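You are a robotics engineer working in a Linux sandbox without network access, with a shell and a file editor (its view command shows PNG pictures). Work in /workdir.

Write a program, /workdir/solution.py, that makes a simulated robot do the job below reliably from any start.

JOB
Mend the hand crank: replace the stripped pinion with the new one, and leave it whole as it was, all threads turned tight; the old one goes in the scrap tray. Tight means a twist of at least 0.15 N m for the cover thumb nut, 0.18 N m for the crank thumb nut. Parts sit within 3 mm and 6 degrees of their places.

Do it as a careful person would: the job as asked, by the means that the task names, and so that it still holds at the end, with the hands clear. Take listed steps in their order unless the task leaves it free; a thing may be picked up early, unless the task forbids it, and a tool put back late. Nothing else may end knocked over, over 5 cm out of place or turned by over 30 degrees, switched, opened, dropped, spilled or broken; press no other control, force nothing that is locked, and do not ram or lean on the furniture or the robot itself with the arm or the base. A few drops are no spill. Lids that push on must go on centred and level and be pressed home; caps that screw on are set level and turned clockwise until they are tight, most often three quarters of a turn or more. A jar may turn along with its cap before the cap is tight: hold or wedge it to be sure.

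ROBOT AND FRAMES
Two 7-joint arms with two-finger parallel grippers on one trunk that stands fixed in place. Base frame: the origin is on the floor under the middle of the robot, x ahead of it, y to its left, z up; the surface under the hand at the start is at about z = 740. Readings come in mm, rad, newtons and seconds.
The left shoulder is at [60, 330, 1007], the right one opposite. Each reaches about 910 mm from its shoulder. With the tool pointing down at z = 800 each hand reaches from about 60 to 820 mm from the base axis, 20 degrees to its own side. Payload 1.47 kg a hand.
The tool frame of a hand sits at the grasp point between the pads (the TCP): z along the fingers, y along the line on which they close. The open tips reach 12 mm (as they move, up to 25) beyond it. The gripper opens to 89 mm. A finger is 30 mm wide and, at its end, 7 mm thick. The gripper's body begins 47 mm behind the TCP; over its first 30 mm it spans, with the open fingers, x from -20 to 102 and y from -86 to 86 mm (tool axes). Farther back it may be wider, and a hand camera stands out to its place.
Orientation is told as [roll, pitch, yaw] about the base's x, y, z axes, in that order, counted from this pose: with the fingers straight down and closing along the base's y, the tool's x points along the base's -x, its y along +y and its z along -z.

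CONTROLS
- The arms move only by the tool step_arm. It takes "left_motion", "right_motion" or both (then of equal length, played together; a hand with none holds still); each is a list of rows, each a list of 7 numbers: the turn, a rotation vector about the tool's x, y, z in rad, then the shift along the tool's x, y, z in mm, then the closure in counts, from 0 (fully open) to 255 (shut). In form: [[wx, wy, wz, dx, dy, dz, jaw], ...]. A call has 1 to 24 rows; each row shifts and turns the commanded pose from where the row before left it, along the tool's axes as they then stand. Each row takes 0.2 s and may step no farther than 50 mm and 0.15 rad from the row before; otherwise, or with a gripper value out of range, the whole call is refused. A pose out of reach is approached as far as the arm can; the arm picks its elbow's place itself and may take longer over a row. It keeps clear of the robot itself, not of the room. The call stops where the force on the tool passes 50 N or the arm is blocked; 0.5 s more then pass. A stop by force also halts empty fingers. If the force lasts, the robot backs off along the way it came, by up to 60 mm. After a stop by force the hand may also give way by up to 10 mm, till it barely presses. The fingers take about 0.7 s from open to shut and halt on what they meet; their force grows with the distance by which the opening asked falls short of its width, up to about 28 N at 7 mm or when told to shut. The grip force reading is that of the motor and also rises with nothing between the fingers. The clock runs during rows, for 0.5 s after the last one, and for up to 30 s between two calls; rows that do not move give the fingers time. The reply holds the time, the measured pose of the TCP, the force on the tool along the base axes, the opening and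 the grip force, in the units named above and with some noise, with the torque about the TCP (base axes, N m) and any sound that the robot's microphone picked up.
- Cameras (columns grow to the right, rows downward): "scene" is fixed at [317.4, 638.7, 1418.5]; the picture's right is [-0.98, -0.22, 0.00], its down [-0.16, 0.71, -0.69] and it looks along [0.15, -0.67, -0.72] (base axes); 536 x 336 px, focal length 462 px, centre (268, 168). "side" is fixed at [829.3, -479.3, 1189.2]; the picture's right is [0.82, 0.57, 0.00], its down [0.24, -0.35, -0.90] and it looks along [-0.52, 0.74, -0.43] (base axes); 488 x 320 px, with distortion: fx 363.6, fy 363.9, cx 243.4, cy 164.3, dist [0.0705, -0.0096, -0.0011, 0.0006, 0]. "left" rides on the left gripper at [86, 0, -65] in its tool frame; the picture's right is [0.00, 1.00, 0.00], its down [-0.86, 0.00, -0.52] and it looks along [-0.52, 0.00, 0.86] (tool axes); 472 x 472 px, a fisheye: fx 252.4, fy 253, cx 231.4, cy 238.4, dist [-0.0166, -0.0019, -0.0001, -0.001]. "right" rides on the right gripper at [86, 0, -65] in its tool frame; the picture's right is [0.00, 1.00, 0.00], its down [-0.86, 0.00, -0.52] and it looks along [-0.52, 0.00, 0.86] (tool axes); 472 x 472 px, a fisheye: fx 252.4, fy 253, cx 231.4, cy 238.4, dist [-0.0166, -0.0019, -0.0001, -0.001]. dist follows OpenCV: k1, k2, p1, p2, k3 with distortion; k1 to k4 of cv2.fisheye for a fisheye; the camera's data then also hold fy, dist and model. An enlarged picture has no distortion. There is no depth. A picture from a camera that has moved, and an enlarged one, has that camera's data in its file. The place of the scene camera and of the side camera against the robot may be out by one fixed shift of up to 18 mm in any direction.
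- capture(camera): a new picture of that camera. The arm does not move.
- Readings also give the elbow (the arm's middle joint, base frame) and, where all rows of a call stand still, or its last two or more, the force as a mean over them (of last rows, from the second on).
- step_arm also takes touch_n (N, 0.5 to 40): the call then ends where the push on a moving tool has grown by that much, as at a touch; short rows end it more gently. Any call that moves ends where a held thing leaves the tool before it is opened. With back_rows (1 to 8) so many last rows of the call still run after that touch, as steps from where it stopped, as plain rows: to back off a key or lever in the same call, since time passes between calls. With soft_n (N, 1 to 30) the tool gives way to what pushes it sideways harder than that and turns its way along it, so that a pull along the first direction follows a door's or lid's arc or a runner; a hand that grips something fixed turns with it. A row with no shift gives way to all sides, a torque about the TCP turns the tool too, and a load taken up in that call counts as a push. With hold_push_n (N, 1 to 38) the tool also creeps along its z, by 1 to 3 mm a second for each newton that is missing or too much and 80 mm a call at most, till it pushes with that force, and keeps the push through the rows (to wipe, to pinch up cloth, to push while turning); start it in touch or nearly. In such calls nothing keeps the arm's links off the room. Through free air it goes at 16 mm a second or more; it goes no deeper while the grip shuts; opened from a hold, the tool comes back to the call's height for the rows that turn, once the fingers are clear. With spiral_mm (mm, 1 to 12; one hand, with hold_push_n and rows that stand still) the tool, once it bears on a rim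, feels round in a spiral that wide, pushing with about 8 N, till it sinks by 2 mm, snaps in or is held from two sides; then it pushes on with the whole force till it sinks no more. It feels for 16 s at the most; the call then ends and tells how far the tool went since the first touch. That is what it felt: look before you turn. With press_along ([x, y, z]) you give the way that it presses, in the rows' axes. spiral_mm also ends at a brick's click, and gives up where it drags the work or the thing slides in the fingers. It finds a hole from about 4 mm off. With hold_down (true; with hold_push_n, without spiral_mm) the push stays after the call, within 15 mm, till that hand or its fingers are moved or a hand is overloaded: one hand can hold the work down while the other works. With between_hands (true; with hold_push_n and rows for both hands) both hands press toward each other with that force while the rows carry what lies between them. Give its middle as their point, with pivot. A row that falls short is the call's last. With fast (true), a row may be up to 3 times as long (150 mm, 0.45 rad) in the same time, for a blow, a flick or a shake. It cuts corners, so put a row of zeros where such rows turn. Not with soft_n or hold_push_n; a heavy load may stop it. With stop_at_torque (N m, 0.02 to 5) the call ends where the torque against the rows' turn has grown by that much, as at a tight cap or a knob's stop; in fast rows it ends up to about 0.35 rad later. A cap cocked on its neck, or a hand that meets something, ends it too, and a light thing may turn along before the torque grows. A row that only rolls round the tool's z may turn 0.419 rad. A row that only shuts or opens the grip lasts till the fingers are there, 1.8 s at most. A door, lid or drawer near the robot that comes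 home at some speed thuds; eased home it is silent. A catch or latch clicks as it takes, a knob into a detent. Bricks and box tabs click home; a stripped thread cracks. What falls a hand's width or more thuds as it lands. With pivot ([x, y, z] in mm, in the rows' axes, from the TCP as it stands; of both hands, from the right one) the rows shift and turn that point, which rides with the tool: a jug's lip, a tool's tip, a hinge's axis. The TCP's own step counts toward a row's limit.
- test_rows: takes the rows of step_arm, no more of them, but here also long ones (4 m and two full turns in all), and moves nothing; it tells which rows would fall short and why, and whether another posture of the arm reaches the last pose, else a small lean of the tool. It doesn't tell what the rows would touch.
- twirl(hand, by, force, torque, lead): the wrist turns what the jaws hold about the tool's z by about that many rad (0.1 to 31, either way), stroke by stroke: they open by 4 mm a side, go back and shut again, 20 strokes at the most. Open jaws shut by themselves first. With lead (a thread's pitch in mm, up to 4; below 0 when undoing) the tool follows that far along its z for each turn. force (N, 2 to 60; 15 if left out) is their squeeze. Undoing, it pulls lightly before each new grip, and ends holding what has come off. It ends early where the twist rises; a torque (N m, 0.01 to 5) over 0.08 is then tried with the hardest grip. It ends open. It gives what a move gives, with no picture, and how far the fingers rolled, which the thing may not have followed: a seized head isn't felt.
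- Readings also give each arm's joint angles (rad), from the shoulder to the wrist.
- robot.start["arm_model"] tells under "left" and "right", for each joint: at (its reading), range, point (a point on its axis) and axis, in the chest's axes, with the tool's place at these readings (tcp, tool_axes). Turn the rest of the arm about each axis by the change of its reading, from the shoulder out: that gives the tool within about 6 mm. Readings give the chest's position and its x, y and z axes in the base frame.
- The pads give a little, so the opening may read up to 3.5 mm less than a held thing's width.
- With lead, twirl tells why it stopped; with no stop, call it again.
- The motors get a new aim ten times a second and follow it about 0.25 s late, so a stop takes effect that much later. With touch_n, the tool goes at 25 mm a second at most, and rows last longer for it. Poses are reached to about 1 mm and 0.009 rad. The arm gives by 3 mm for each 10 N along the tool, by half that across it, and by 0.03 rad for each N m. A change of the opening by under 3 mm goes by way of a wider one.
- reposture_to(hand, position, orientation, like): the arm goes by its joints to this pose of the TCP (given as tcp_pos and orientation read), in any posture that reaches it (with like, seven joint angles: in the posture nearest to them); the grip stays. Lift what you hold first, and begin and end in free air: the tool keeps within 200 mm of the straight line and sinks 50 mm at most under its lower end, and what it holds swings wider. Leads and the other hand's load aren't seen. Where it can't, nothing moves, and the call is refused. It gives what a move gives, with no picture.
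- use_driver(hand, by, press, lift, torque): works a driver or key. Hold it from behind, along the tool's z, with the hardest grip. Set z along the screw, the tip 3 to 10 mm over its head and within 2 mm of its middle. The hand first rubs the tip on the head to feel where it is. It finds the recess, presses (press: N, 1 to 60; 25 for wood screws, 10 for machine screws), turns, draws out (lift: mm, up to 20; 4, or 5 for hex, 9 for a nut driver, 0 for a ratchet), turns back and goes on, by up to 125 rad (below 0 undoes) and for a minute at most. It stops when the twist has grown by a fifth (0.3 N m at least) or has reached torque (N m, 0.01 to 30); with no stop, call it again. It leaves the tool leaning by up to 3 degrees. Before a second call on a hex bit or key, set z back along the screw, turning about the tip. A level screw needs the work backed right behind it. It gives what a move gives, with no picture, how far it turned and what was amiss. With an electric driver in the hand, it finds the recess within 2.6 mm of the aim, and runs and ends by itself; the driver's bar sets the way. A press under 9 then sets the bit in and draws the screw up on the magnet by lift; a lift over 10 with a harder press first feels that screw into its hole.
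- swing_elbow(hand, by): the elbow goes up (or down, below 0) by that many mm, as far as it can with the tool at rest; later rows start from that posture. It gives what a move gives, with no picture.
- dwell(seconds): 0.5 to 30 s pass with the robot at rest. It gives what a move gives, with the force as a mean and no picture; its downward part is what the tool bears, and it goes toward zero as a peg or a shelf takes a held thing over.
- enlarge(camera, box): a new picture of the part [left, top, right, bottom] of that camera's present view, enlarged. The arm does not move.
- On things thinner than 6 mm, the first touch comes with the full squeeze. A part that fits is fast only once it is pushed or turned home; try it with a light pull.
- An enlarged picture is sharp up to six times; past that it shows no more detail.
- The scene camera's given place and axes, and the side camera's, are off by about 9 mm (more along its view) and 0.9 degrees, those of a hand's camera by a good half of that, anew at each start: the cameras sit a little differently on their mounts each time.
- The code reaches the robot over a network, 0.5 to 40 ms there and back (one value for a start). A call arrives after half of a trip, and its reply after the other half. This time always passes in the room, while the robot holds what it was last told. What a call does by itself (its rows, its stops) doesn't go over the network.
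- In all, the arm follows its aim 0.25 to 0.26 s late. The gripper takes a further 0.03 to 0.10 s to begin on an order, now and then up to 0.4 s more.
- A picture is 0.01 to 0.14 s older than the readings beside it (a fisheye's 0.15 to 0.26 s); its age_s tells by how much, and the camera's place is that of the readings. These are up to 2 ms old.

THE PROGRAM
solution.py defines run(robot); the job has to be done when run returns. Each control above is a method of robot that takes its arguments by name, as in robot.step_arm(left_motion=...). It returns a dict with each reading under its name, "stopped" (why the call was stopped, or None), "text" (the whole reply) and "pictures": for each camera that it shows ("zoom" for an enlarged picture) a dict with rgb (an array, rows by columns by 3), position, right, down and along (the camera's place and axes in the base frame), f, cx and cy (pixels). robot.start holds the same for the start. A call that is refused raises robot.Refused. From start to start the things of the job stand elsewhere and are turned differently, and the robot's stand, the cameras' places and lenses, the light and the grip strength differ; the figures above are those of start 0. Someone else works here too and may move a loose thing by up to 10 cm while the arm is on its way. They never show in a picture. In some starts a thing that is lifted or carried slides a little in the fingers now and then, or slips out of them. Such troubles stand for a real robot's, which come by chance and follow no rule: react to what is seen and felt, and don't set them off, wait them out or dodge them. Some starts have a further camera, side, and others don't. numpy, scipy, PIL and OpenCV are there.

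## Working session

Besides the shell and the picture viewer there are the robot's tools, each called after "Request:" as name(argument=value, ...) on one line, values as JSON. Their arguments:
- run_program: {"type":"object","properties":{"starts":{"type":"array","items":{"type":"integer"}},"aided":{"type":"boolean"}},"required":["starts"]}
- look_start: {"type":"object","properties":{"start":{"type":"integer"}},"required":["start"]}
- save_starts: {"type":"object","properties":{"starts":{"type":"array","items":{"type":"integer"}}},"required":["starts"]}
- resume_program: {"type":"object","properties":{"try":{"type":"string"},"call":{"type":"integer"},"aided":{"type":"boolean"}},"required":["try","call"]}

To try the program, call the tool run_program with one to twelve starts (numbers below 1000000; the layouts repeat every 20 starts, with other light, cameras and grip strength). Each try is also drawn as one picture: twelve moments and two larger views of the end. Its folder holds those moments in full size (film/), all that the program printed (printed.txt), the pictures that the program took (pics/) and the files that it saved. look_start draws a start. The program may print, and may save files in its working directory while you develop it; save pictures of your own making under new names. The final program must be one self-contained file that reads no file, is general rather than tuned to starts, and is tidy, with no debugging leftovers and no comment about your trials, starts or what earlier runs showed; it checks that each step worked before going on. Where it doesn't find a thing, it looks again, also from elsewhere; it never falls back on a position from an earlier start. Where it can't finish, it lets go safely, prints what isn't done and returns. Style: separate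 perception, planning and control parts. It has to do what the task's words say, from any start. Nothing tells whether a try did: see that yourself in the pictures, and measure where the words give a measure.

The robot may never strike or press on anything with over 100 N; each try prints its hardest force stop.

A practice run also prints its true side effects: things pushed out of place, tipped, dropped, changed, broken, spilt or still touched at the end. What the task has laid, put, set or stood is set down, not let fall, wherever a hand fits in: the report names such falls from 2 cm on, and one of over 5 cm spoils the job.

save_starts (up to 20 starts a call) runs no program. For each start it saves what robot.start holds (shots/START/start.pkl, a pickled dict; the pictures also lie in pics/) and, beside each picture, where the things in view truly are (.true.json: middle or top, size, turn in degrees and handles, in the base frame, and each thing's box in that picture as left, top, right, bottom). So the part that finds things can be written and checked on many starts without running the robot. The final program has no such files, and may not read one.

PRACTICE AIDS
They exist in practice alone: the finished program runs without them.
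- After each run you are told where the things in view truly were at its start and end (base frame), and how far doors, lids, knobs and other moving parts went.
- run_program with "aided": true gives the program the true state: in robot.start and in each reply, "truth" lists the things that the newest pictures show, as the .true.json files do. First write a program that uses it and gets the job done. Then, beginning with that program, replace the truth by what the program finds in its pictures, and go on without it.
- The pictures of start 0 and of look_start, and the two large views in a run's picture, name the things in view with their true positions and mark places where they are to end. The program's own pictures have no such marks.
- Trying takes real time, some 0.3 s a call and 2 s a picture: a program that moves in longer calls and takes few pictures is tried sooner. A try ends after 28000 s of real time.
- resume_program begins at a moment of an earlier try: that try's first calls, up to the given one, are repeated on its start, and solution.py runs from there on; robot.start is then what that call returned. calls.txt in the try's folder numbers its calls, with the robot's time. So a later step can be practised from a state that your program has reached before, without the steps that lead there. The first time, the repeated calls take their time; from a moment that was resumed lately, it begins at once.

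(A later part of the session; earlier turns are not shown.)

Request:
run_program(starts=[1,2,3,4,5,9,13,19], aided=true)

```text
start 1: the program ran to its end; ended at 676 s after 285 calls; force stops 0; side effects: none; picture: runs/017_start1/film.png
truly, at the start (base frame, mm): hand crank body middle [344.0, 102.0, 796.0], turned -74.0 degrees; new pinion middle [527.0, 5.0, 760.0], turned -40.0 degrees; gear cover middle [348.0, 91.0, 793.0], turned -74.0 degrees; crank arm middle [337.0, 127.0, 843.0], turned -74.0 degrees; cover thumb nut middle [317.0, 47.0, 806.0], turned -74.0 degrees; cover thumb nut middle [396.0, 70.0, 806.0], turned -74.0 degrees; crank thumb nut middle [344.0, 103.0, 835.0], turned -74.0 degrees; scrap top [370.0, -106.0, 756.0], turned -86.0 degrees; scrap tray middle [370.0, -106.0, 763.0], turned -86.0 degrees; hand crank board middle [425.0, 90.0, 755.0], turned -90.0 degrees; hand crank leaflet middle [727.0, 93.0, 873.0], turned -98.0 degrees; blue shorts middle [596.0, -445.0, 771.0]
truly, at the end (base frame, mm): hand crank body middle [345.0, 102.0, 796.0], turned -74.0 degrees; large gear middle [345.0, 103.0, 795.0], turned -74.0 degrees; new pinion middle [527.0, 5.0, 760.0], turned -40.0 degrees; gear cover middle [489.0, 390.0, 769.0], turned -74.0 degrees; crank arm middle [417.0, 288.0, 782.0], turned -74.0 degrees; cover thumb nut middle [484.0, -58.0, 759.0], turned -61.0 degrees; cover thumb nut middle [505.0, 83.0, 759.0], turned 110.0 degrees; crank thumb nut middle [464.0, 162.0, 759.0], turned 127.0 degrees; stripped pinion middle [369.0, -103.0, 764.0], turned -176.0 degrees; scrap top [370.0, -106.0, 756.0], turned -86.0 degrees; hand crank leaflet middle [727.0, 93.0, 873.0], turned -98.0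 degrees; hand crank board middle [425.0, 90.0, 755.0], turned -90.0 degrees; folded blue shorts middle [370.0, -622.0, 763.0], turned -90.0 degrees; folded blue shorts middle [356.0, -630.0, 747.0], turned -91.0 degrees; scrap tray middle [370.0, -106.0, 763.0], turned -86.0 degrees; blue shorts middle [596.0, -445.0, 771.0]
Stopped: the new pinion is not to be found. Not done: putting on the new pinion; putting on the gear cover; putting on the cover thumb nut; putting on the cover thumb nut; putting on the crank arm; putting on the crank thumb nut; checking the crank.

start 2: the program ran to its end; ended at 472 s after 284 calls; force stops 0; side effects: none; picture: runs/017_start2/film.png
truly, at the start (base frame, mm): hand crank body middle [497.0, 214.0, 796.0], turned -114.0 degrees; new pinion middle [385.0, 64.0, 760.0], turned 17.0 degrees; gear cover middle [492.0, 204.0, 793.0], turned -114.0 degrees; crank arm middle [508.0, 238.0, 843.0], turned -114.0 degrees; cover thumb nut middle [441.0, 190.0, 806.0], turned -114.0 degrees; cover thumb nut middle [516.0, 156.0, 806.0], turned -114.0 degrees; crank thumb nut middle [498.0, 215.0, 835.0], turned -114.0 degrees; scrap top [482.0, -96.0, 756.0], turned 99.0 degrees; scrap tray middle [482.0, -96.0, 763.0], turned 99.0 degrees; hand crank board middle [425.0, 90.0, 755.0], turned -90.0 degrees; hand crank leaflet middle [734.0, 101.0, 873.0], turned -92.0 degrees; red t-shirt middle [615.0, 626.0, 776.0]
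truly, at the end (base frame, mm): hand crank body middle [497.0, 214.0, 796.0], turned -114.0 degrees; large gear middle [497.0, 215.0, 795.0], turned -114.0 degrees; new pinion middle [385.0, 64.0, 760.0], turned 17.0 degrees; gear cover middle [349.0, -151.0, 769.0], turned -70.0 degrees; crank arm middle [495.0, 385.0, 782.0], turned -114.0 degrees; cover thumb nut middle [363.0, 201.0, 759.0], turned 72.0 degrees; cover thumb nut middle [483.0, 60.0, 759.0], turned -119.0 degrees; crank thumb nut middle [403.0, 278.0, 759.0], turned 54.0 degrees; stripped pinion middle [483.0, -96.0, 764.0], turned -171.0 degrees; scrap top [482.0, -96.0, 756.0], turned 99.0 degrees; hand crank board middle [425.0, 90.0, 755.0], turned -90.0 degrees; scrap tray middle [482.0, -96.0, 763.0], turned 99.0 degrees; folded blue shorts middle [370.0, -622.0, 763.0], turned -90.0 degrees; folded blue shorts middle [356.0, -630.0, 747.0], turned -91.0 degrees; blue shorts middle [596.0, -445.0, 771.0]; hand crank leaflet middle [734.0, 101.0, 873.0], turned -92.0 degrees
Stopped: the new pinion is not to be found. Not done: putting on the new pinion; putting on the gear cover; putting on the cover thumb nut; putting on the cover thumb nut; putting on the crank arm; putting on the crank thumb nut; checking the crank.

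start 3: the program ran to its end; ended at 541 s after 333 calls; force stops 0; side effects: hc pinion is still touched; picture: runs/017_start3/film.png
truly, at the start (base frame, mm): hand crank body middle [490.0, 309.0, 796.0], turned -115.0 degrees; new pinion middle [419.0, 3.0, 760.0], turned -56.0 degrees; gear cover middle [485.0, 299.0, 793.0], turned -115.0 degrees; crank arm middle [501.0, 333.0, 843.0], turned -115.0 degrees; cover thumb nut middle [434.0, 286.0, 806.0], turned -115.0 degrees; cover thumb nut middle [508.0, 251.0, 806.0], turned -115.0 degrees; crank thumb nut middle [490.0, 310.0, 835.0], turned -115.0 degrees; scrap top [314.0, -38.0, 756.0], turned -165.0 degrees; scrap tray middle [314.0, -38.0, 763.0], turned -165.0 degrees; hand crank board middle [425.0, 190.0, 755.0], turned -90.0 degrees; hand crank leaflet middle [721.0, 218.0, 873.0], turned -87.0 degrees
truly, at the end (base frame, mm): hand crank body middle [489.0, 310.0, 796.0], turned -115.0 degrees; large gear middle [489.0, 311.0, 795.0], turned -115.0 degrees; new pinion middle [469.0, 266.0, 851.0], turned 178.0 degrees; gear cover middle [400.0, 149.0, 769.0], turned -114.0 degrees; crank arm middle [496.0, 485.0, 782.0], turned -114.0 degrees; cover thumb nut middle [345.0, 280.0, 759.0], turned 70.0 degrees; cover thumb nut middle [524.0, 160.0, 759.0], turned -59.0 degrees; crank thumb nut middle [383.0, 361.0, 759.0], turned 48.0 degrees; stripped pinion middle [312.0, -37.0, 764.0], turned -76.0 degrees; scrap top [314.0, -38.0, 756.0], turned -165.0 degrees; hand crank board middle [425.0, 190.0, 755.0], turned -90.0 degrees; hand crank leaflet middle [721.0, 218.0, 873.0], turned -87.0 degrees; folded blue shorts middle [370.0, -522.0, 763.0], turned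 -90.0 degrees; folded blue shorts middle [356.0, -530.0, 747.0], turned -91.0 degrees; scrap tray middle [314.0, -38.0, 763.0], turned -165.0 degrees
Stopped: a part slipped out of the fingers. Not done: putting on the new pinion; putting on the gear cover; putting on the cover thumb nut; putting on the cover thumb nut; putting on the crank arm; putting on the crank thumb nut; checking the crank.

start 4: the program ran to its end; ended at 558 s after 359 calls; force stops 0; side effects: hc pinion is still touched; picture: runs/017_start4/film.png
truly, at the start (base frame, mm): hand crank body middle [642.0, 98.0, 796.0], turned -76.0 degrees; new pinion middle [657.0, -46.0, 760.0], turned 118.0 degrees; gear cover middle [645.0, 87.0, 793.0], turned -76.0 degrees; crank arm middle [636.0, 123.0, 843.0], turned -76.0 degrees; cover thumb nut middle [613.0, 44.0, 806.0], turned -76.0 degrees; cover thumb nut middle [693.0, 64.0, 806.0], turned -76.0 degrees; crank thumb nut middle [642.0, 99.0, 835.0], turned -76.0 degrees; scrap top [469.0, -93.0, 756.0], turned 180.0 degrees; scrap tray middle [469.0, -93.0, 763.0], turned 180.0 degrees; hand crank board middle [575.0, 140.0, 755.0], turned -90.0 degrees; hand crank leaflet middle [859.0, 126.0, 873.0], turned -94.0 degrees
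truly, at the end (base frame, mm): hand crank body middle [642.0, 98.0, 796.0], turned -76.0 degrees; large gear middle [642.0, 99.0, 795.0], turned -76.0 degrees; new pinion middle [654.0, 53.0, 811.0], turned 44.0 degrees; gear cover middle [615.0, 360.0, 769.0], turned -76.0 degrees; crank arm middle [526.0, 220.0, 782.0], turned -75.0 degrees; cover thumb nut middle [493.0, 12.0, 759.0], turned -87.0 degrees; cover thumb nut middle [652.0, 253.0, 759.0], turned 31.0 degrees; crank thumb nut middle [530.0, 71.0, 759.0], turned 161.0 degrees; stripped pinion middle [470.0, -93.0, 764.0], turned 90.0 degrees; scrap top [469.0, -93.0, 756.0], turned 180.0 degrees; hand crank board middle [575.0, 140.0, 755.0], turned -90.0 degrees; hand crank leaflet middle [859.0, 126.0, 873.0], turned -94.0 degrees; scrap tray middle [469.0, -93.0, 763.0], turned 180.0 degrees; folded blue shorts middle [520.0, -572.0, 763.0], turned -90.0 degrees; folded blue shorts middle [506.0, -580.0, 747.0], turned -91.0 degrees
Stopped: the new pinion doesn't go on. Not done: putting on the new pinion; putting on the gear cover; putting on the cover thumb nut; putting on the cover thumb nut; putting on the crank arm; putting on the crank thumb nut; checking the crank.

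start 5: the program ran to its end; ended at 557 s after 344 calls; force stops 0; side effects: hc pinion is still touched; picture: runs/017_start5/film.png
truly, at the start (base frame, mm): hand crank body middle [540.0, 149.0, 796.0], turned -122.0 degrees; new pinion middle [421.0, -69.0, 760.0], turned 14.0 degrees; gear cover middle [534.0, 139.0, 793.0], turned -122.0 degrees; crank arm middle [554.0, 171.0, 843.0], turned -122.0 degrees; cover thumb nut middle [482.0, 132.0, 806.0], turned -122.0 degrees; cover thumb nut middle [551.0, 89.0, 806.0], turned -122.0 degrees; crank thumb nut middle [541.0, 149.0, 835.0], turned -122.0 degrees; scrap top [365.0, 70.0, 756.0], turned 148.0 degrees; scrap tray middle [365.0, 70.0, 763.0], turned 148.0 degrees; hand crank board middle [475.0, 140.0, 755.0], turned -90.0 degrees; hand crank leaflet middle [767.0, 193.0, 873.0], turned -93.0 degrees; blue shorts middle [646.0, -395.0, 771.0]; grey mending basket middle [660.0, -394.0, 770.0], turned -90.0 degrees
truly, at the end (base frame, mm): hand crank body middle [541.0, 149.0, 796.0], turned -122.0 degrees; large gear middle [541.0, 150.0, 795.0], turned -122.0 degrees; new pinion middle [517.0, 109.0, 812.0], turned -101.0 degrees; gear cover middle [497.0, 442.0, 769.0], turned -77.0 degrees; crank arm middle [548.0, 316.0, 782.0], turned -122.0 degrees; cover thumb nut middle [393.0, 193.0, 759.0], turned -107.0 degrees; cover thumb nut middle [473.0, -9.0, 759.0], turned -77.0 degrees; crank thumb nut middle [453.0, 232.0, 759.0], turned 59.0 degrees; stripped pinion middle [366.0, 71.0, 764.0], turned -122.0 degrees; scrap top [365.0, 70.0, 756.0], turned 148.0 degrees; hand crank board middle [475.0, 140.0, 755.0], turned -90.0 degrees; scrap tray middle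 [365.0, 70.0, 763.0], turned 148.0 degrees; hand crank leaflet middle [767.0, 193.0, 873.0], turned -93.0 degrees; folded blue shorts middle [420.0, -572.0, 763.0], turned -90.0 degrees; folded blue shorts middle [406.0, -580.0, 747.0], turned -91.0 degrees
Stopped: the new pinion doesn't go on. Not done: putting on the new pinion; putting on the gear cover; putting on the cover thumb nut; putting on the cover thumb nut; putting on the crank arm; putting on the crank thumb nut; checking the crank.

start 9: the program ran to its end; ended at 517 s after 289 calls; force stops 0; side effects: none; picture: runs/017_start9/film.png
truly, at the start (base frame, mm): hand crank body middle [490.0, 313.0, 796.0], turned -121.0 degrees; new pinion middle [622.0, 276.0, 760.0], turned 21.0 degrees; gear cover middle [484.0, 303.0, 793.0], turned -121.0 degrees; crank arm middle [504.0, 335.0, 843.0], turned -121.0 degrees; cover thumb nut middle [432.0, 296.0, 806.0], turned -121.0 degrees; cover thumb nut middle [502.0, 253.0, 806.0], turned -121.0 degrees; crank thumb nut middle [491.0, 314.0, 835.0], turned -121.0 degrees; scrap top [608.0, 28.0, 756.0], turned 113.0 degrees; hand crank board middle [525.0, 190.0, 755.0], turned -90.0 degrees; scrap tray middle [608.0, 28.0, 763.0], turned 113.0 degrees; folded red t-shirt middle [465.0, 900.0, 771.0], turned -89.0 degrees; folded red t-shirt middle [475.0, 905.0, 750.0], turned -91.0 degrees
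truly, at the end (base frame, mm): hand crank body middle [490.0, 313.0, 796.0], turned -121.0 degrees; large gear middle [490.0, 314.0, 795.0], turned -121.0 degrees; new pinion middle [622.0, 276.0, 760.0], turned 21.0 degrees; gear cover middle [447.0, 68.0, 769.0], turned -76.0 degrees; crank arm middle [579.0, 483.0, 782.0], turned -121.0 degrees; cover thumb nut middle [423.0, 180.0, 759.0], turned -160.0 degrees; cover thumb nut middle [504.0, 159.0, 759.0], turned -151.0 degrees; crank thumb nut middle [563.0, 199.0, 759.0], turned 145.0 degrees; stripped pinion middle [608.0, 29.0, 764.0], turned -157.0 degrees; scrap top [608.0, 28.0, 756.0], turned 113.0 degrees; hand crank leaflet middle [809.0, 201.0, 873.0], turned -91.0 degrees; hand crank board middle [525.0, 190.0, 755.0], turned -90.0 degrees; folded blue shorts middle [470.0, -522.0, 763.0], turned -90.0 degrees; folded blue shorts middle [456.0, -530.0, 747.0], turned -91.0 degrees; scrap tray middle [608.0, 28.0, 763.0], turned 113.0 degrees; red t-shirt middle [715.0, 726.0, 776.0]
Stopped: the new pinion is not to be found. Not done: putting on the new pinion; putting on the gear cover; putting on the cover thumb nut; putting on the cover thumb nut; putting on the crank arm; putting on the crank thumb nut; checking the crank.

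start 13: the program ran to its end; ended at 426 s after 254 calls; force stops 0; side effects: hc old is still touched; picture: runs/017_start13/film.png
truly, at the start (base frame, mm): hand crank body middle [415.0, 15.0, 796.0], turned -64.0 degrees; new pinion middle [530.0, -123.0, 760.0], turned 124.0 degrees; gear cover middle [420.0, 5.0, 793.0], turned -64.0 degrees; crank arm middle [403.0, 39.0, 843.0], turned -64.0 degrees; cover thumb nut middle [398.0, -43.0, 806.0], turned -64.0 degrees; cover thumb nut middle [471.0, -7.0, 806.0], turned -64.0 degrees; crank thumb nut middle [414.0, 16.0, 835.0], turned -64.0 degrees; scrap top [445.0, -178.0, 756.0], turned -77.0 degrees; hand crank board middle [475.0, 40.0, 755.0], turned -90.0 degrees; scrap tray middle [445.0, -178.0, 763.0], turned -77.0 degrees; hand crank leaflet middle [785.0, 21.0, 873.0], turned -89.0 degrees
truly, at the end (base frame, mm): hand crank body middle [415.0, 15.0, 796.0], turned -64.0 degrees; large gear middle [415.0, 16.0, 795.0], turned -64.0 degrees; new pinion middle [530.0, -123.0, 760.0], turned 124.0 degrees; gear cover middle [539.0, 262.0, 769.0], turned -64.0 degrees; crank arm middle [441.0, 197.0, 782.0], turned -64.0 degrees; cover thumb nut middle [372.0, 151.0, 759.0], turned -63.0 degrees; cover thumb nut middle [553.0, -9.0, 759.0], turned 26.0 degrees; crank thumb nut middle [513.0, 71.0, 759.0], turned 105.0 degrees; stripped pinion middle [409.0, -117.0, 858.0], turned -79.0 degrees; scrap top [445.0, -178.0, 756.0], turned -77.0 degrees; scrap tray middle [445.0, -178.0, 763.0], turned -77.0 degrees; hand crank board middle [475.0, 40.0, 755.0], turned -90.0 degrees; folded blue shorts middle [420.0, -672.0, 763.0], turned -90.0 degrees; folded blue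 shorts middle [406.0, -680.0, 747.0], turned -91.0 degrees; hand crank leaflet middle [785.0, 21.0, 873.0], turned -89.0 degrees; blue shorts middle [646.0, -495.0, 771.0]
Stopped: the arm can't get to where it is needed. Not done: scrapping the stripped pinion; putting on the new pinion; putting on the gear cover; putting on the cover thumb nut; putting on the cover thumb nut; putting on the crank arm; putting on the crank thumb nut; checking the crank.

start 19: the program ran to its end; ended at 491 s after 298 calls; force stops 0; side effects: none; picture: runs/017_start19/film.png
truly, at the start (base frame, mm): hand crank body middle [560.0, -7.0, 796.0], turned -94.0 degrees; new pinion middle [607.0, 179.0, 760.0], turned -179.0 degrees; gear cover middle [559.0, -19.0, 793.0], turned -94.0 degrees; crank arm middle [562.0, 19.0, 843.0], turned -94.0 degrees; cover thumb nut middle [516.0, -49.0, 806.0], turned -94.0 degrees; cover thumb nut middle [598.0, -55.0, 806.0], turned -94.0 degrees; crank thumb nut middle [560.0, -6.0, 835.0], turned -94.0 degrees; scrap top [503.0, -203.0, 756.0], turned 180.0 degrees; scrap tray middle [503.0, -203.0, 763.0], turned 180.0 degrees; hand crank board middle [575.0, 40.0, 755.0], turned -90.0 degrees
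truly, at the end (base frame, mm): hand crank body middle [560.0, -8.0, 796.0], turned -94.0 degrees; large gear middle [560.0, -7.0, 795.0], turned -94.0 degrees; new pinion middle [607.0, 179.0, 760.0], turned -179.0 degrees; gear cover middle [677.0, 225.0, 769.0], turned -94.0 degrees; crank arm middle [553.0, 279.0, 782.0], turned -94.0 degrees; cover thumb nut middle [532.0, 150.0, 759.0], turned -103.0 degrees; cover thumb nut middle [633.0, 110.0, 759.0], turned -73.0 degrees; crank thumb nut middle [472.0, 111.0, 759.0], turned -96.0 degrees; stripped pinion middle [502.0, -203.0, 764.0], turned -90.0 degrees; scrap top [503.0, -203.0, 756.0], turned 180.0 degrees; hand crank board middle [575.0, 40.0, 755.0], turned -90.0 degrees; hand crank leaflet middle [865.0, 69.0, 873.0], turned -92.0 degrees; red t-shirt middle [765.0, 576.0, 776.0]; cream mending basket middle [760.0, 574.0, 770.0], turned -90.0 degrees; folded blue shorts middle [520.0, -672.0, 763.0], turned -90.0 degrees; folded blue shorts middle [506.0, -680.0, 747.0], turned -91.0 degrees
Stopped: the new pinion is not to be found. Not done: putting on the new pinion; putting on the gear cover; putting on the cover thumb nut; putting on the cover thumb nut; putting on the crank arm; putting on the crank thumb nut; checking the crank.
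```

```bash
cd /workdir; sed -n '/===== 1 /,/===== 3 /p' runs/017_start4/log.txt | cut -c1-230 | sed 's/  */ /g'
```

```text
 44.8 #32 ===== 1 taking off the crank thumb nut cpu 13
 44.8 #32 > unscrew crank thumb nut
 44.8 #32 < free_turn left crank thumb nut = [-2.98 2.22]
 44.8 #32 > reach_for crank thumb nut -2.98
 44.8 #32 > measure_crank -2.98
 49.0 #33 . l rows3 [696.5, 147.2, 899.2] [0.002, 0.002, 0.962] F [0.1, 0.7, -0.5] Tz -0.02 w 88.7 j [-0.06 0.82 0.57 -1.7 ] 
 50.0 #35 < search v11 (641.5 98.4 750.5 | 0.0 0.0 -75.8) 14 = [(640.5 99.4 750.5 | 0.0 0.0 -75.8) 0.62]
 50.0 #35 < refine v11 (641.5 98.4 750.5 | 0.0 0.0 -75.8) [0 1 5] = [(641.1 98.8 750.5 | 0.0 0.0 -75.6) 0.75]
 50.0 #35 < refine v11 (640.5 99.4 750.5 | 0.0 0.0 -75.8) [0 1 5] = [(641.1 98.8 750.5 | 0.0 0.0 -75.6) 0.75]
 50.0 #35 < grasp left crank thumb nut 38.10 -2.98 = (641.1 98.8 857.5 | 0.0 0.0 -165.6)
 51.7 #36 . l rows1 [696.5, 147.2, 899.2] [0.002, 0.002, 0.964] F [0.6, 0.6, 0.4] Tz 0.01 w 37.7 j [-0.06 0.82 0.57 -1.7 ] 
 53.5 #37 . l rows6 [641.2, 98.6, 879.6] [0.0, -0.005, 0.251] F [-0.3, -0.1, -0.4] Tz 0.0 w 37.7 j [-0.13 0.73 0.72 -2.23] 
 54.5 #38 . l rows2 {'touch_n': 4.0} [641.5, 98.5, 865.8] [0.002, -0.003, 0.253] F [0.0, 0.2, -0.9] Tz -0.01 w 37.7 j [-0.13 0.75 0.71 -2.22] 
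 55.7 #39 . l rows3 {'touch_n': 4.0} [640.8, 98.8, 856.8] [0.002, -0.003, 0.253] F [-0.5, 0.3, 0.5] Tz 0.0 w 37.7 j [-0.13 0.76 0.71 -2.22] 
 55.7 #39 > spot CRANK_NUT (641.1 98.8 826.5 | 0.0 0.0 -75.6) 3 0.06
 56.7 #41 < search v12 (641.1 98.8 826.5 | 0.0 0.0 -75.6) 3 [-0.] = [(642.1 98.8 826.5 | 0.0 0.0 -75.6) 0.55]
 56.7 #41 < refine v12 (642.1 98.8 826.5 | 0.0 0.0 -75.6) [0 1] = [(641.9 98.8 826.5 | 0.0 0.0 -75.6) 0.64]
 56.7 #41 < spot = (641.9 98.8 826.5 | 0.0 0.0 -75.6)
 56.7 #41 < reach_for = (641.1 98.8 826.5 | 0.0 0.0 -75.6)
 56.7 #41 > spin CRANK_NUT 38 5.20 0.09
 57.8 #42 . l rows1 [641.0, 98.7, 857.5] [0.002, -0.004, 0.244] F [0.5, -0.8, 0.2] Tz -0.02 w 27.0 j [-0.13 0.76 0.71 -2.22] 
 60.9 #43 . l rows13 {'fast': True} [641.3, 99.5, 858.6] [0.004, -0.002, -0.918] F [1.2, 1.7, 0.5] Tz 0.01 w 27.0 j [ 0.55 0.64 -0.22 2.51] 
 62.0 #44 . l rows1 [640.6, 98.8, 858.6] [0.002, -0.002, -0.918] F [-0.1, 0.7, 0.2] Tz -0.02 w 34.3 j [ 0.55 0.64 -0.22 2.52] 
 65.2 #45 . l rows13 {'fast': False} [641.3, 98.9, 859.1] [-0.003, -0.004, 0.159] F [1.3, 0.4, -0.6] Tz 0.02 w 34.3 j [-0.16 0.77 0.75 -2.3 ] 
 66.1 #46 . l rows1 [641.2, 98.5, 858.7] [0.002, 0.0, 0.159] F [-0.1, -0.3, 2.3] Tz -0.07 w 26.8 j [-0.15 0.77 0.75 -2.3 ] 
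 69.3 #47 . l rows13 {'fast': True} [641.3, 99.4, 859.8] [0.003, 0.002, -0.916] F [2.8, 0.4, 0.6] Tz -0.04 w 26.8 j [ 0.52 0.64 -0.19 2.53] 
 70.3 #48 . l rows1 [640.6, 98.7, 859.6] [0.003, 0.002, -0.925] F [0.6, 0.0, 0.2] Tz 0.0 w 33.5 j [ 0.52 0.64 -0.18 2.52] 
 73.4 #49 . l rows13 {'fast': False} [640.6, 98.0, 860.4] [-0.002, -0.004, 0.155] F [0.2, -0.2, 0.6] Tz -0.01 w 33.5 j [-0.16 0.77 0.75 -2.3 ] 
 74.3 #50 . l rows1 [640.6, 98.4, 860.0] [-0.002, -0.004, 0.155] F [0.7, 0.5, -0.4] Tz -0.02 w 26.3 j [-0.16 0.77 0.75 -2.3 ] 
 77.5 #51 . l rows13 {'fast': True} [641.0, 99.6, 861.3] [0.002, 0.002, -0.918] F [-0.9, 2.7, 0.6] Tz -0.03 w 26.3 j [ 0.52 0.63 -0.19 2.53] 
 78.6 #52 . l rows1 [641.3, 98.1, 861.0] [0.002, 0.002, -0.927] F [-0.4, 0.6, -0.4] Tz 0.0 w 33.5 j [ 0.52 0.64 -0.18 2.52] 
 81.9 #53 . l rows13 {'fast': False} [641.3, 99.1, 861.3] [0.0, -0.001, 0.157] F [0.4, 0.3, -0.6] Tz -0.01 w 33.5 j [-0.15 0.77 0.74 -2.3 ] 
 82.8 #54 . l rows1 [640.8, 98.4, 860.9] [0.002, 0.001, 0.157] F [-0.9, -0.3, -0.3] Tz -0.01 w 26.7 j [-0.15 0.77 0.74 -2.3 ] 
 85.9 #55 . l rows13 {'fast': True} [641.0, 99.7, 861.8] [0.002, -0.003, -0.921] F [1.3, 0.8, 0.4] Tz 0.01 w 26.7 j [ 0.53 0.63 -0.2 2.52] 
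 86.9 #56 . l rows1 [640.4, 99.0, 862.0] [0.002, -0.003, -0.921] F [0.1, -0.1, 0.4] Tz 0.0 w 34.1 j [ 0.53 0.63 -0.2 2.52] 
 90.1 #57 . l rows13 {'fast': False} [641.3, 99.0, 862.4] [0.002, 0.0, 0.159] F [0.3, -0.3, 0.1] Tz 0.0 w 34.1 j [-0.14 0.76 0.73 -2.31] 
 91.0 #58 . l rows1 [641.2, 98.7, 862.3] [0.0, 0.0, 0.157] F [-0.5, -0.1, 0.2] Tz 0.01 w 26.9 j [-0.14 0.76 0.73 -2.31] 
 94.3 #59 . l rows13 {'fast': True} [641.4, 99.3, 863.6] [0.002, 0.0, -0.916] F [3.0, 1.4, -1.1] Tz 0.03 w 26.9 j [ 0.53 0.63 -0.21 2.52] 
 95.2 #60 . l rows1 [640.6, 98.4, 864.6] [0.002, -0.002, -0.925] F [-0.9, -0.6, 0.2] Tz 0.01 w 33.4 j [ 0.53 0.63 -0.2 2.52] 
 98.3 #61 . l rows13 {'fast': False} [641.1, 98.9, 864.2] [-0.003, -0.004, 0.157] F [0.0, 0.4, -0.5] Tz -0.02 w 33.4 j [-0.14 0.75 0.73 -2.31] 
 99.3 #62 . l rows1 [641.1, 98.6, 864.5] [0.001, 0.0, 0.157] F [0.2, -0.7, -0.6] Tz -0.03 w 26.8 j [-0.14 0.76 0.72 -2.31] 
 102.4 #63 . l rows13 {'fast': True} [641.3, 99.2, 865.4] [0.004, 0.002, -0.916] F [1.0, 2.1, 2.2] Tz 0.05 w 26.8 j [ 0.54 0.63 -0.22 2.52] 
 103.3 #64 . l rows1 [640.5, 98.7, 864.6] [-0.002, 0.002, -0.921] F [-0.7, -0.9, -0.2] Tz 0.0 w 33.9 j [ 0.54 0.63 -0.21 2.52] 
 106.6 #65 . l rows13 {'fast': False} [641.1, 99.1, 864.8] [0.002, -0.002, 0.16] F [-0.9, -0.2, -0.9] Tz 0.01 w 33.9 j [-0.13 0.75 0.72 -2.31] 
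 107.5 #66 . l rows1 [641.1, 98.7, 864.7] [0.0, -0.002, 0.157] F [0.8, -0.7, -0.1] Tz 0.02 w 26.2 j [-0.13 0.75 0.72 -2.31] 
 110.8 #67 . l rows13 {'fast': True} [641.1, 99.3, 865.8] [0.004, -0.002, -0.918] F [2.7, 0.9, -1.3] Tz -0.04 w 26.2 j [ 0.54 0.63 -0.22 2.52] 
 111.7 #68 . l rows1 [640.4, 98.5, 866.6] [0.004, -0.002, -0.918] F [-0.6, -0.3, 0.6] Tz 0.01 w 33.7 j [ 0.54 0.63 -0.22 2.52] 
 115.0 #69 . l rows13 {'fast': False} [641.1, 98.6, 866.3] [0.0, 0.002, 0.157] F [-0.1, -0.7, -0.9] Tz 0.01 w 33.7 j [-0.15 0.76 0.74 -2.31] 
 115.9 #70 . l rows1 [641.0, 98.6, 866.4] [0.0, 0.002, 0.159] F [-0.2, 1.0, 0.2] Tz 0.01 w 26.7 j [-0.15 0.76 0.74 -2.31] 
 117.4 #71 . l rows5 {'fast': True} [641.4, 98.5, 866.7] [0.0, 0.01, 1.855] F [2.9, -2.4, 0.0] Tz 0.02 w 26.7 j [ 0.06 0.66 0.43 -0.74] 
 118.4 #72 . l rows1 [640.7, 99.1, 866.7] [0.004, 0.002, 1.848] F [-1.3, 0.7, 0.2] Tz 0.01 w 33.8 j [ 0.06 0.66 0.43 -0.75] 
 119.5 #73 . l rows3 {'fast': False} [641.5, 98.8, 867.7] [0.002, 0.002, 2.768] F [-0.8, -0.2, 0.1] Tz -0.01 w 33.8 j [0.18 0.64 0.26 0.1 ] 
 128.5 #74 . l twirl {'by': -31, 'lead': -1.25, 'force': 25} [642.7, 98.7, 871.9] [0.004, -0.003, -0.555] F [0.0, -1.0, -1.6] Tz -0.01 w 26.5 j [ 0.6 0.64 -0.29 2.85] STOP it has come off its thread and is still held 
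 129.2 #75 . l rows1 [642.7, 98.7, 871.8] [0.004, -0.003, -0.555] F [-1.3, 0.2, 0.2] Tz -0.02 w 26.5 j [ 0.6 0.64 -0.29 2.85] 
 130.2 #76 > lift crank thumb nut (642.8 98.8 840.8 | -0.2 0.2 148.2)
 131.4 #77 . l rows2 {'touch_n': 15} [642.4, 98.8, 887.4] [0.004, -0.003, -0.555] F [1.0, -0.1, -0.3] Tz 0.01 w 26.5 j [ 0.6 0.62 -0.3 2.86] 
 131.4 #77 > park 
 131.4 #77 < parking left CRANK_NUT (0.0 0.0 -31.0 | 0.0 0.0 0.0) (642. = (532.0 72.0 750.5 | 0.0 0.0 -166.8)
 131.4 #77 > set_down (532.0 72.0 750.5 | 0.0 0.0 -166.8)
 137.0 #78 . l rows24 [575.5, 81.4, 884.0] [0.0, -0.002, 2.437] F [-0.5, 0.4, -0.3] Tz 0.0 w 26.5 j [ 0.23 0.43 0.26 -0.17] 
 140.7 #79 . l rows16 [531.4, 72.8, 883.0] [-0.002, 0.0, 0.239] F [0.5, -0.1, -1.3] Tz -0.01 w 26.5 j [-0.07 0.37 0.63 -2.22] 
 141.8 #80 . l rows3 [533.7, 71.3, 782.2] [0.0, -0.003, 0.23] F [0.8, 1.1, 3.3] Tz 0.0 w 26.5 j [ 0. 0.56 0.54 -2.13] 
 141.8 #80 > check_hold 
 142.9 #82 < refine v13 (533.8 71.3 751.2 | 0.1 0.2 -166.8) [0 1 2 4] = [(535.4 71.7 748.4 | 0.1 0.7 -166.8) 0.85]
 142.9 #82 < check_hold = [(-1.6 -0.1 -33.8 | 0.0 0.5 0.0) 0.85]
 143.9 #83 . l rows1 {'touch_n': 4.0} [532.7, 72.0, 788.1] [0.0, -0.002, 0.23] F [-0.1, -0.4, 0.1] Tz 0.01 w 26.5 j [-0.01 0.55 0.55 -2.14] 
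 146.1 #84 . l rows9 {'touch_n': 3.0} [531.2, 71.7, 782.1] [0.0, -0.002, 0.23] F [0.0, 0.0, 0.2] Tz -0.01 w 26.5 j [-0. 0.56 0.54 -2.13] STOP stopped in row 8 (left hand): the force on the tool changed by as much as was aske
 146.1 #84 > let_go (532.0 72.0 750.5 | 0.0 0.0 -166.8)
 147.0 #85 . l rows1 [531.2, 71.7, 782.1] [0.0, -0.002, 0.23] F [-0.1, 0.4, 0.5] Tz 0.0 w 35.4 j [-0. 0.56 0.54 -2.13] 
 147.8 #86 . l rows1 [530.5, 73.2, 811.5] [0.0, -0.002, 0.23] F [-0.3, 0.4, -0.2] Tz -0.01 w 35.4 j [-0.03 0.49 0.58 -2.16] 
 147.8 #86 < set_down = True
 147.8 #86 ===== 2 taking off the crank arm cpu 14
 147.8 #86 > take crank arm
 147.8 #86 > reach_for crank arm -1.32
 147.8 #86 > measure_crank -1.32
 148.9 #87 . l rows3 [531.1, 70.8, 912.1] [-0.002, -0.002, 0.23] F [-0.5, -0.3, -0.9] Tz 0.01 w 35.4 j [-0.09 0.34 0.66 -2.24] 
 151.9 #88 . l rows12 [623.9, 159.6, 911.6] [0.0, -0.002, 1.827] F [0.0, -0.5, 0.4] Tz -0.01 w 35.4 j [ 0.03 0.47 0.33 -0.92] 
 152.9 #90 < search v14 (641.1 98.8 750.5 | 0.0 0.0 -75.6) 14 = [(641.1 98.8 750.5 | 0.0 0.0 -75.6) 0.72]
 152.9 #90 < refine v14 (641.1 98.8 750.5 | 0.0 0.0 -75.6) [0 1 5] = [(641.2 98.6 750.5 | 0.0 0.0 -75.7) 0.80]
 152.9 #90 < refine v14 (641.1 98.8 750.5 | 0.0 0.0 -75.6) [0 1 5] = [(641.2 98.6 750.5 | 0.0 0.0 -75.7) 0.80]
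 152.9 #90 < grasp left crank arm 37.00 -1.32 = (644.2 87.0 838.0 | 0.0 0.0 -75.7)
 154.6 #91 . l rows1 [623.8, 160.0, 911.6] [-0.002, -0.002, 1.825] F [0.2, -0.6, -0.1] Tz 0.01 w 36.9 j [ 0.03 0.47 0.33 -0.92] 
 156.3 #92 . l rows2 [643.5, 87.5, 911.2] [0.0, 0.0, 1.825] F [-0.4, 0.5, -0.1] Tz 0.0 w 36.9 j [ 0.16 0.63 0.33 -0.81] 
 158.0 #93 . l rows2 [643.1, 88.2, 866.1] [0.0, 0.0, 1.825] F [0.8, 0.4, 0.3] Tz -0.02 w 36.9 j [ 0.16 0.67 0.32 -0.8 ] 
 159.4 #94 . l rows3 {'touch_n': 4.0} [643.3, 86.5, 846.1] [0.0, 0.0, 1.825] F [0.2, 0.1, 0.2] Tz 0.02 w 36.9 j [ 0.16 0.7 0.31 -0.79] 
 160.5 #95 . l rows3 {'touch_n': 4.0} [644.4, 87.2, 837.4] [0.0, 0.0, 1.825] F [0.3, -0.1, -0.3] Tz 0.01 w 36.9 j [ 0.17 0.71 0.31 -0.79] 
 160.5 #95 > spot CRANK_ARM (641.2 98.6 810.5 | 0.0 0.0 -75.7) 3 0.06
 161.5 #97 < search v15 (641.2 98.6 810.5 | 0.0 0.0 -75.7) 3 = [(641.2 101.6 810.5 | 0.0 0.0 -78.2) 0.25]
 161.5 #97 < refine v15 (641.2 101.6 810.5 | 0.0 0.0 -78.2) [0 1 5] = [(641.4 101.5 810.5 | 0.0 0.0 -76.7) 0.55]
 161.5 #97 < spot = (641.4 101.5 810.5 | 0.0 0.0 -76.7)
 161.5 #97 < reach_for = (641.2 98.6 810.5 | 0.0 0.0 -75.7)
 162.6 #98 . l rows1 [644.6, 86.9, 837.6] [0.0, 0.0, 1.817] F [0.6, -0.1, -0.1] Tz -0.01 w 26.0 j [ 0.16 0.71 0.31 -0.8 ] 
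 162.6 #98 > spot CRANK_ARM (641.2 98.6 810.5 | 0.0 0.0 -75.7) 3 0.15
 163.7 #100 < search v16 (641.2 98.6 810.5 | 0.0 0.0 -75.7) 3 = [(641.2 101.6 810.5 | 0.0 0.0 -76.5) 0.19]
 163.7 #100 < refine v16 (641.2 101.6 810.5 | 0.0 0.0 -76.5) [0 1 5] = [(641.2 101.3 810.5 | 0.0 0.0 -78.2) 0.40]
 163.7 #100 < spot = (641.2 101.3 810.5 | 0.0 0.0 -78.2)
 163.7 #100 > lift crank arm (641.2 98.6 810.5 | 0.0 0.0 -75.7)
 165.7 #101 . l rows4 {'touch_n': 15} [644.4, 87.0, 868.5] [0.0, 0.002, 1.817] F [-0.1, -0.8, -1.4] Tz 0.06 w 26.0 j [ 0.16 0.67 0.32 -0.81] 
 165.7 #101 > park 
 165.7 #101 < parking left CRANK_ARM (-12.2 -0.4 -27.1 | 0.0 0.0 0.2) (6 = (532.0 192.0 750.5 | 0.0 0.0 -75.5)
 165.7 #101 > set_down (532.0 192.0 750.5 | 0.0 0.0 -75.5)
 166.7 #102 . l rows1 [645.3, 86.8, 879.4] [0.001, 0.002, 1.817] F [-0.1, -0.3, -1.5] Tz -0.01 w 26.0 j [ 0.16 0.66 0.32 -0.81] 
 168.0 #103 . l rows4 [535.9, 179.2, 879.1] [0.0, 0.002, 1.817] F [-0.4, -0.2, -0.5] Tz 0.02 w 26.0 j [-0.03 0.21 0.35 -0.95] 
 169.1 #104 . l rows3 [537.0, 178.2, 778.8] [0.0, 0.002, 1.817] F [0.1, 0.3, -0.7] Tz -0.03 w 26.0 j [ 0.01 0.41 0.3 -0.87] 
 169.1 #104 > check_hold 
 170.2 #106 < refine v17 (533.4 189.9 752.0 | -0.0 -0.1 -75.7) [0 1 2 4 = [(530.8 197.4 747.5 | 0.0 0.2 -75.5) 0.73]
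 170.2 #106 < check_hold = [(-20.2 -1.1 -31.5 | 0.0 0.3 0.3) 0.73]
 171.2 #107 . l rows1 {'touch_n': 4.0} [535.9, 179.5, 785.8] [0.002, -0.002, 1.822] F [-0.1, 0.1, -2.0] Tz 0.01 w 26.0 j [ 0. 0.39 0.31 -0.88] 
 173.2 #108 . l rows9 {'touch_n': 3.0} [535.9, 181.3, 777.8] [0.004, -0.004, 1.824] F [-0.5, -0.2, 0.5] Tz 0.04 w 26.0 j [ 0. 0.41 0.3 -0.87] STOP stopped in row 7 (left hand): the force on the tool changed by as much as wa
 173.2 #108 > let_go (532.0 192.0 750.5 | 0.0 0.0 -75.5)
 174.1 #109 . l rows1 [535.8, 181.3, 777.8] [0.004, -0.004, 1.824] F [0.6, 0.8, -0.1] Tz 0.01 w 34.1 j [ 0. 0.41 0.3 -0.87] 
 175.0 #110 . l rows1 [534.5, 181.6, 809.1] [0.002, -0.004, 1.826] F [1.0, -0.9, -0.6] Tz -0.03 w 34.1 j [-0.01 0.34 0.32 -0.9 ] 
 175.0 #110 < set_down = True
 175.0 #110 ===== 3 taking off the cover thumb nut cpu 15
```

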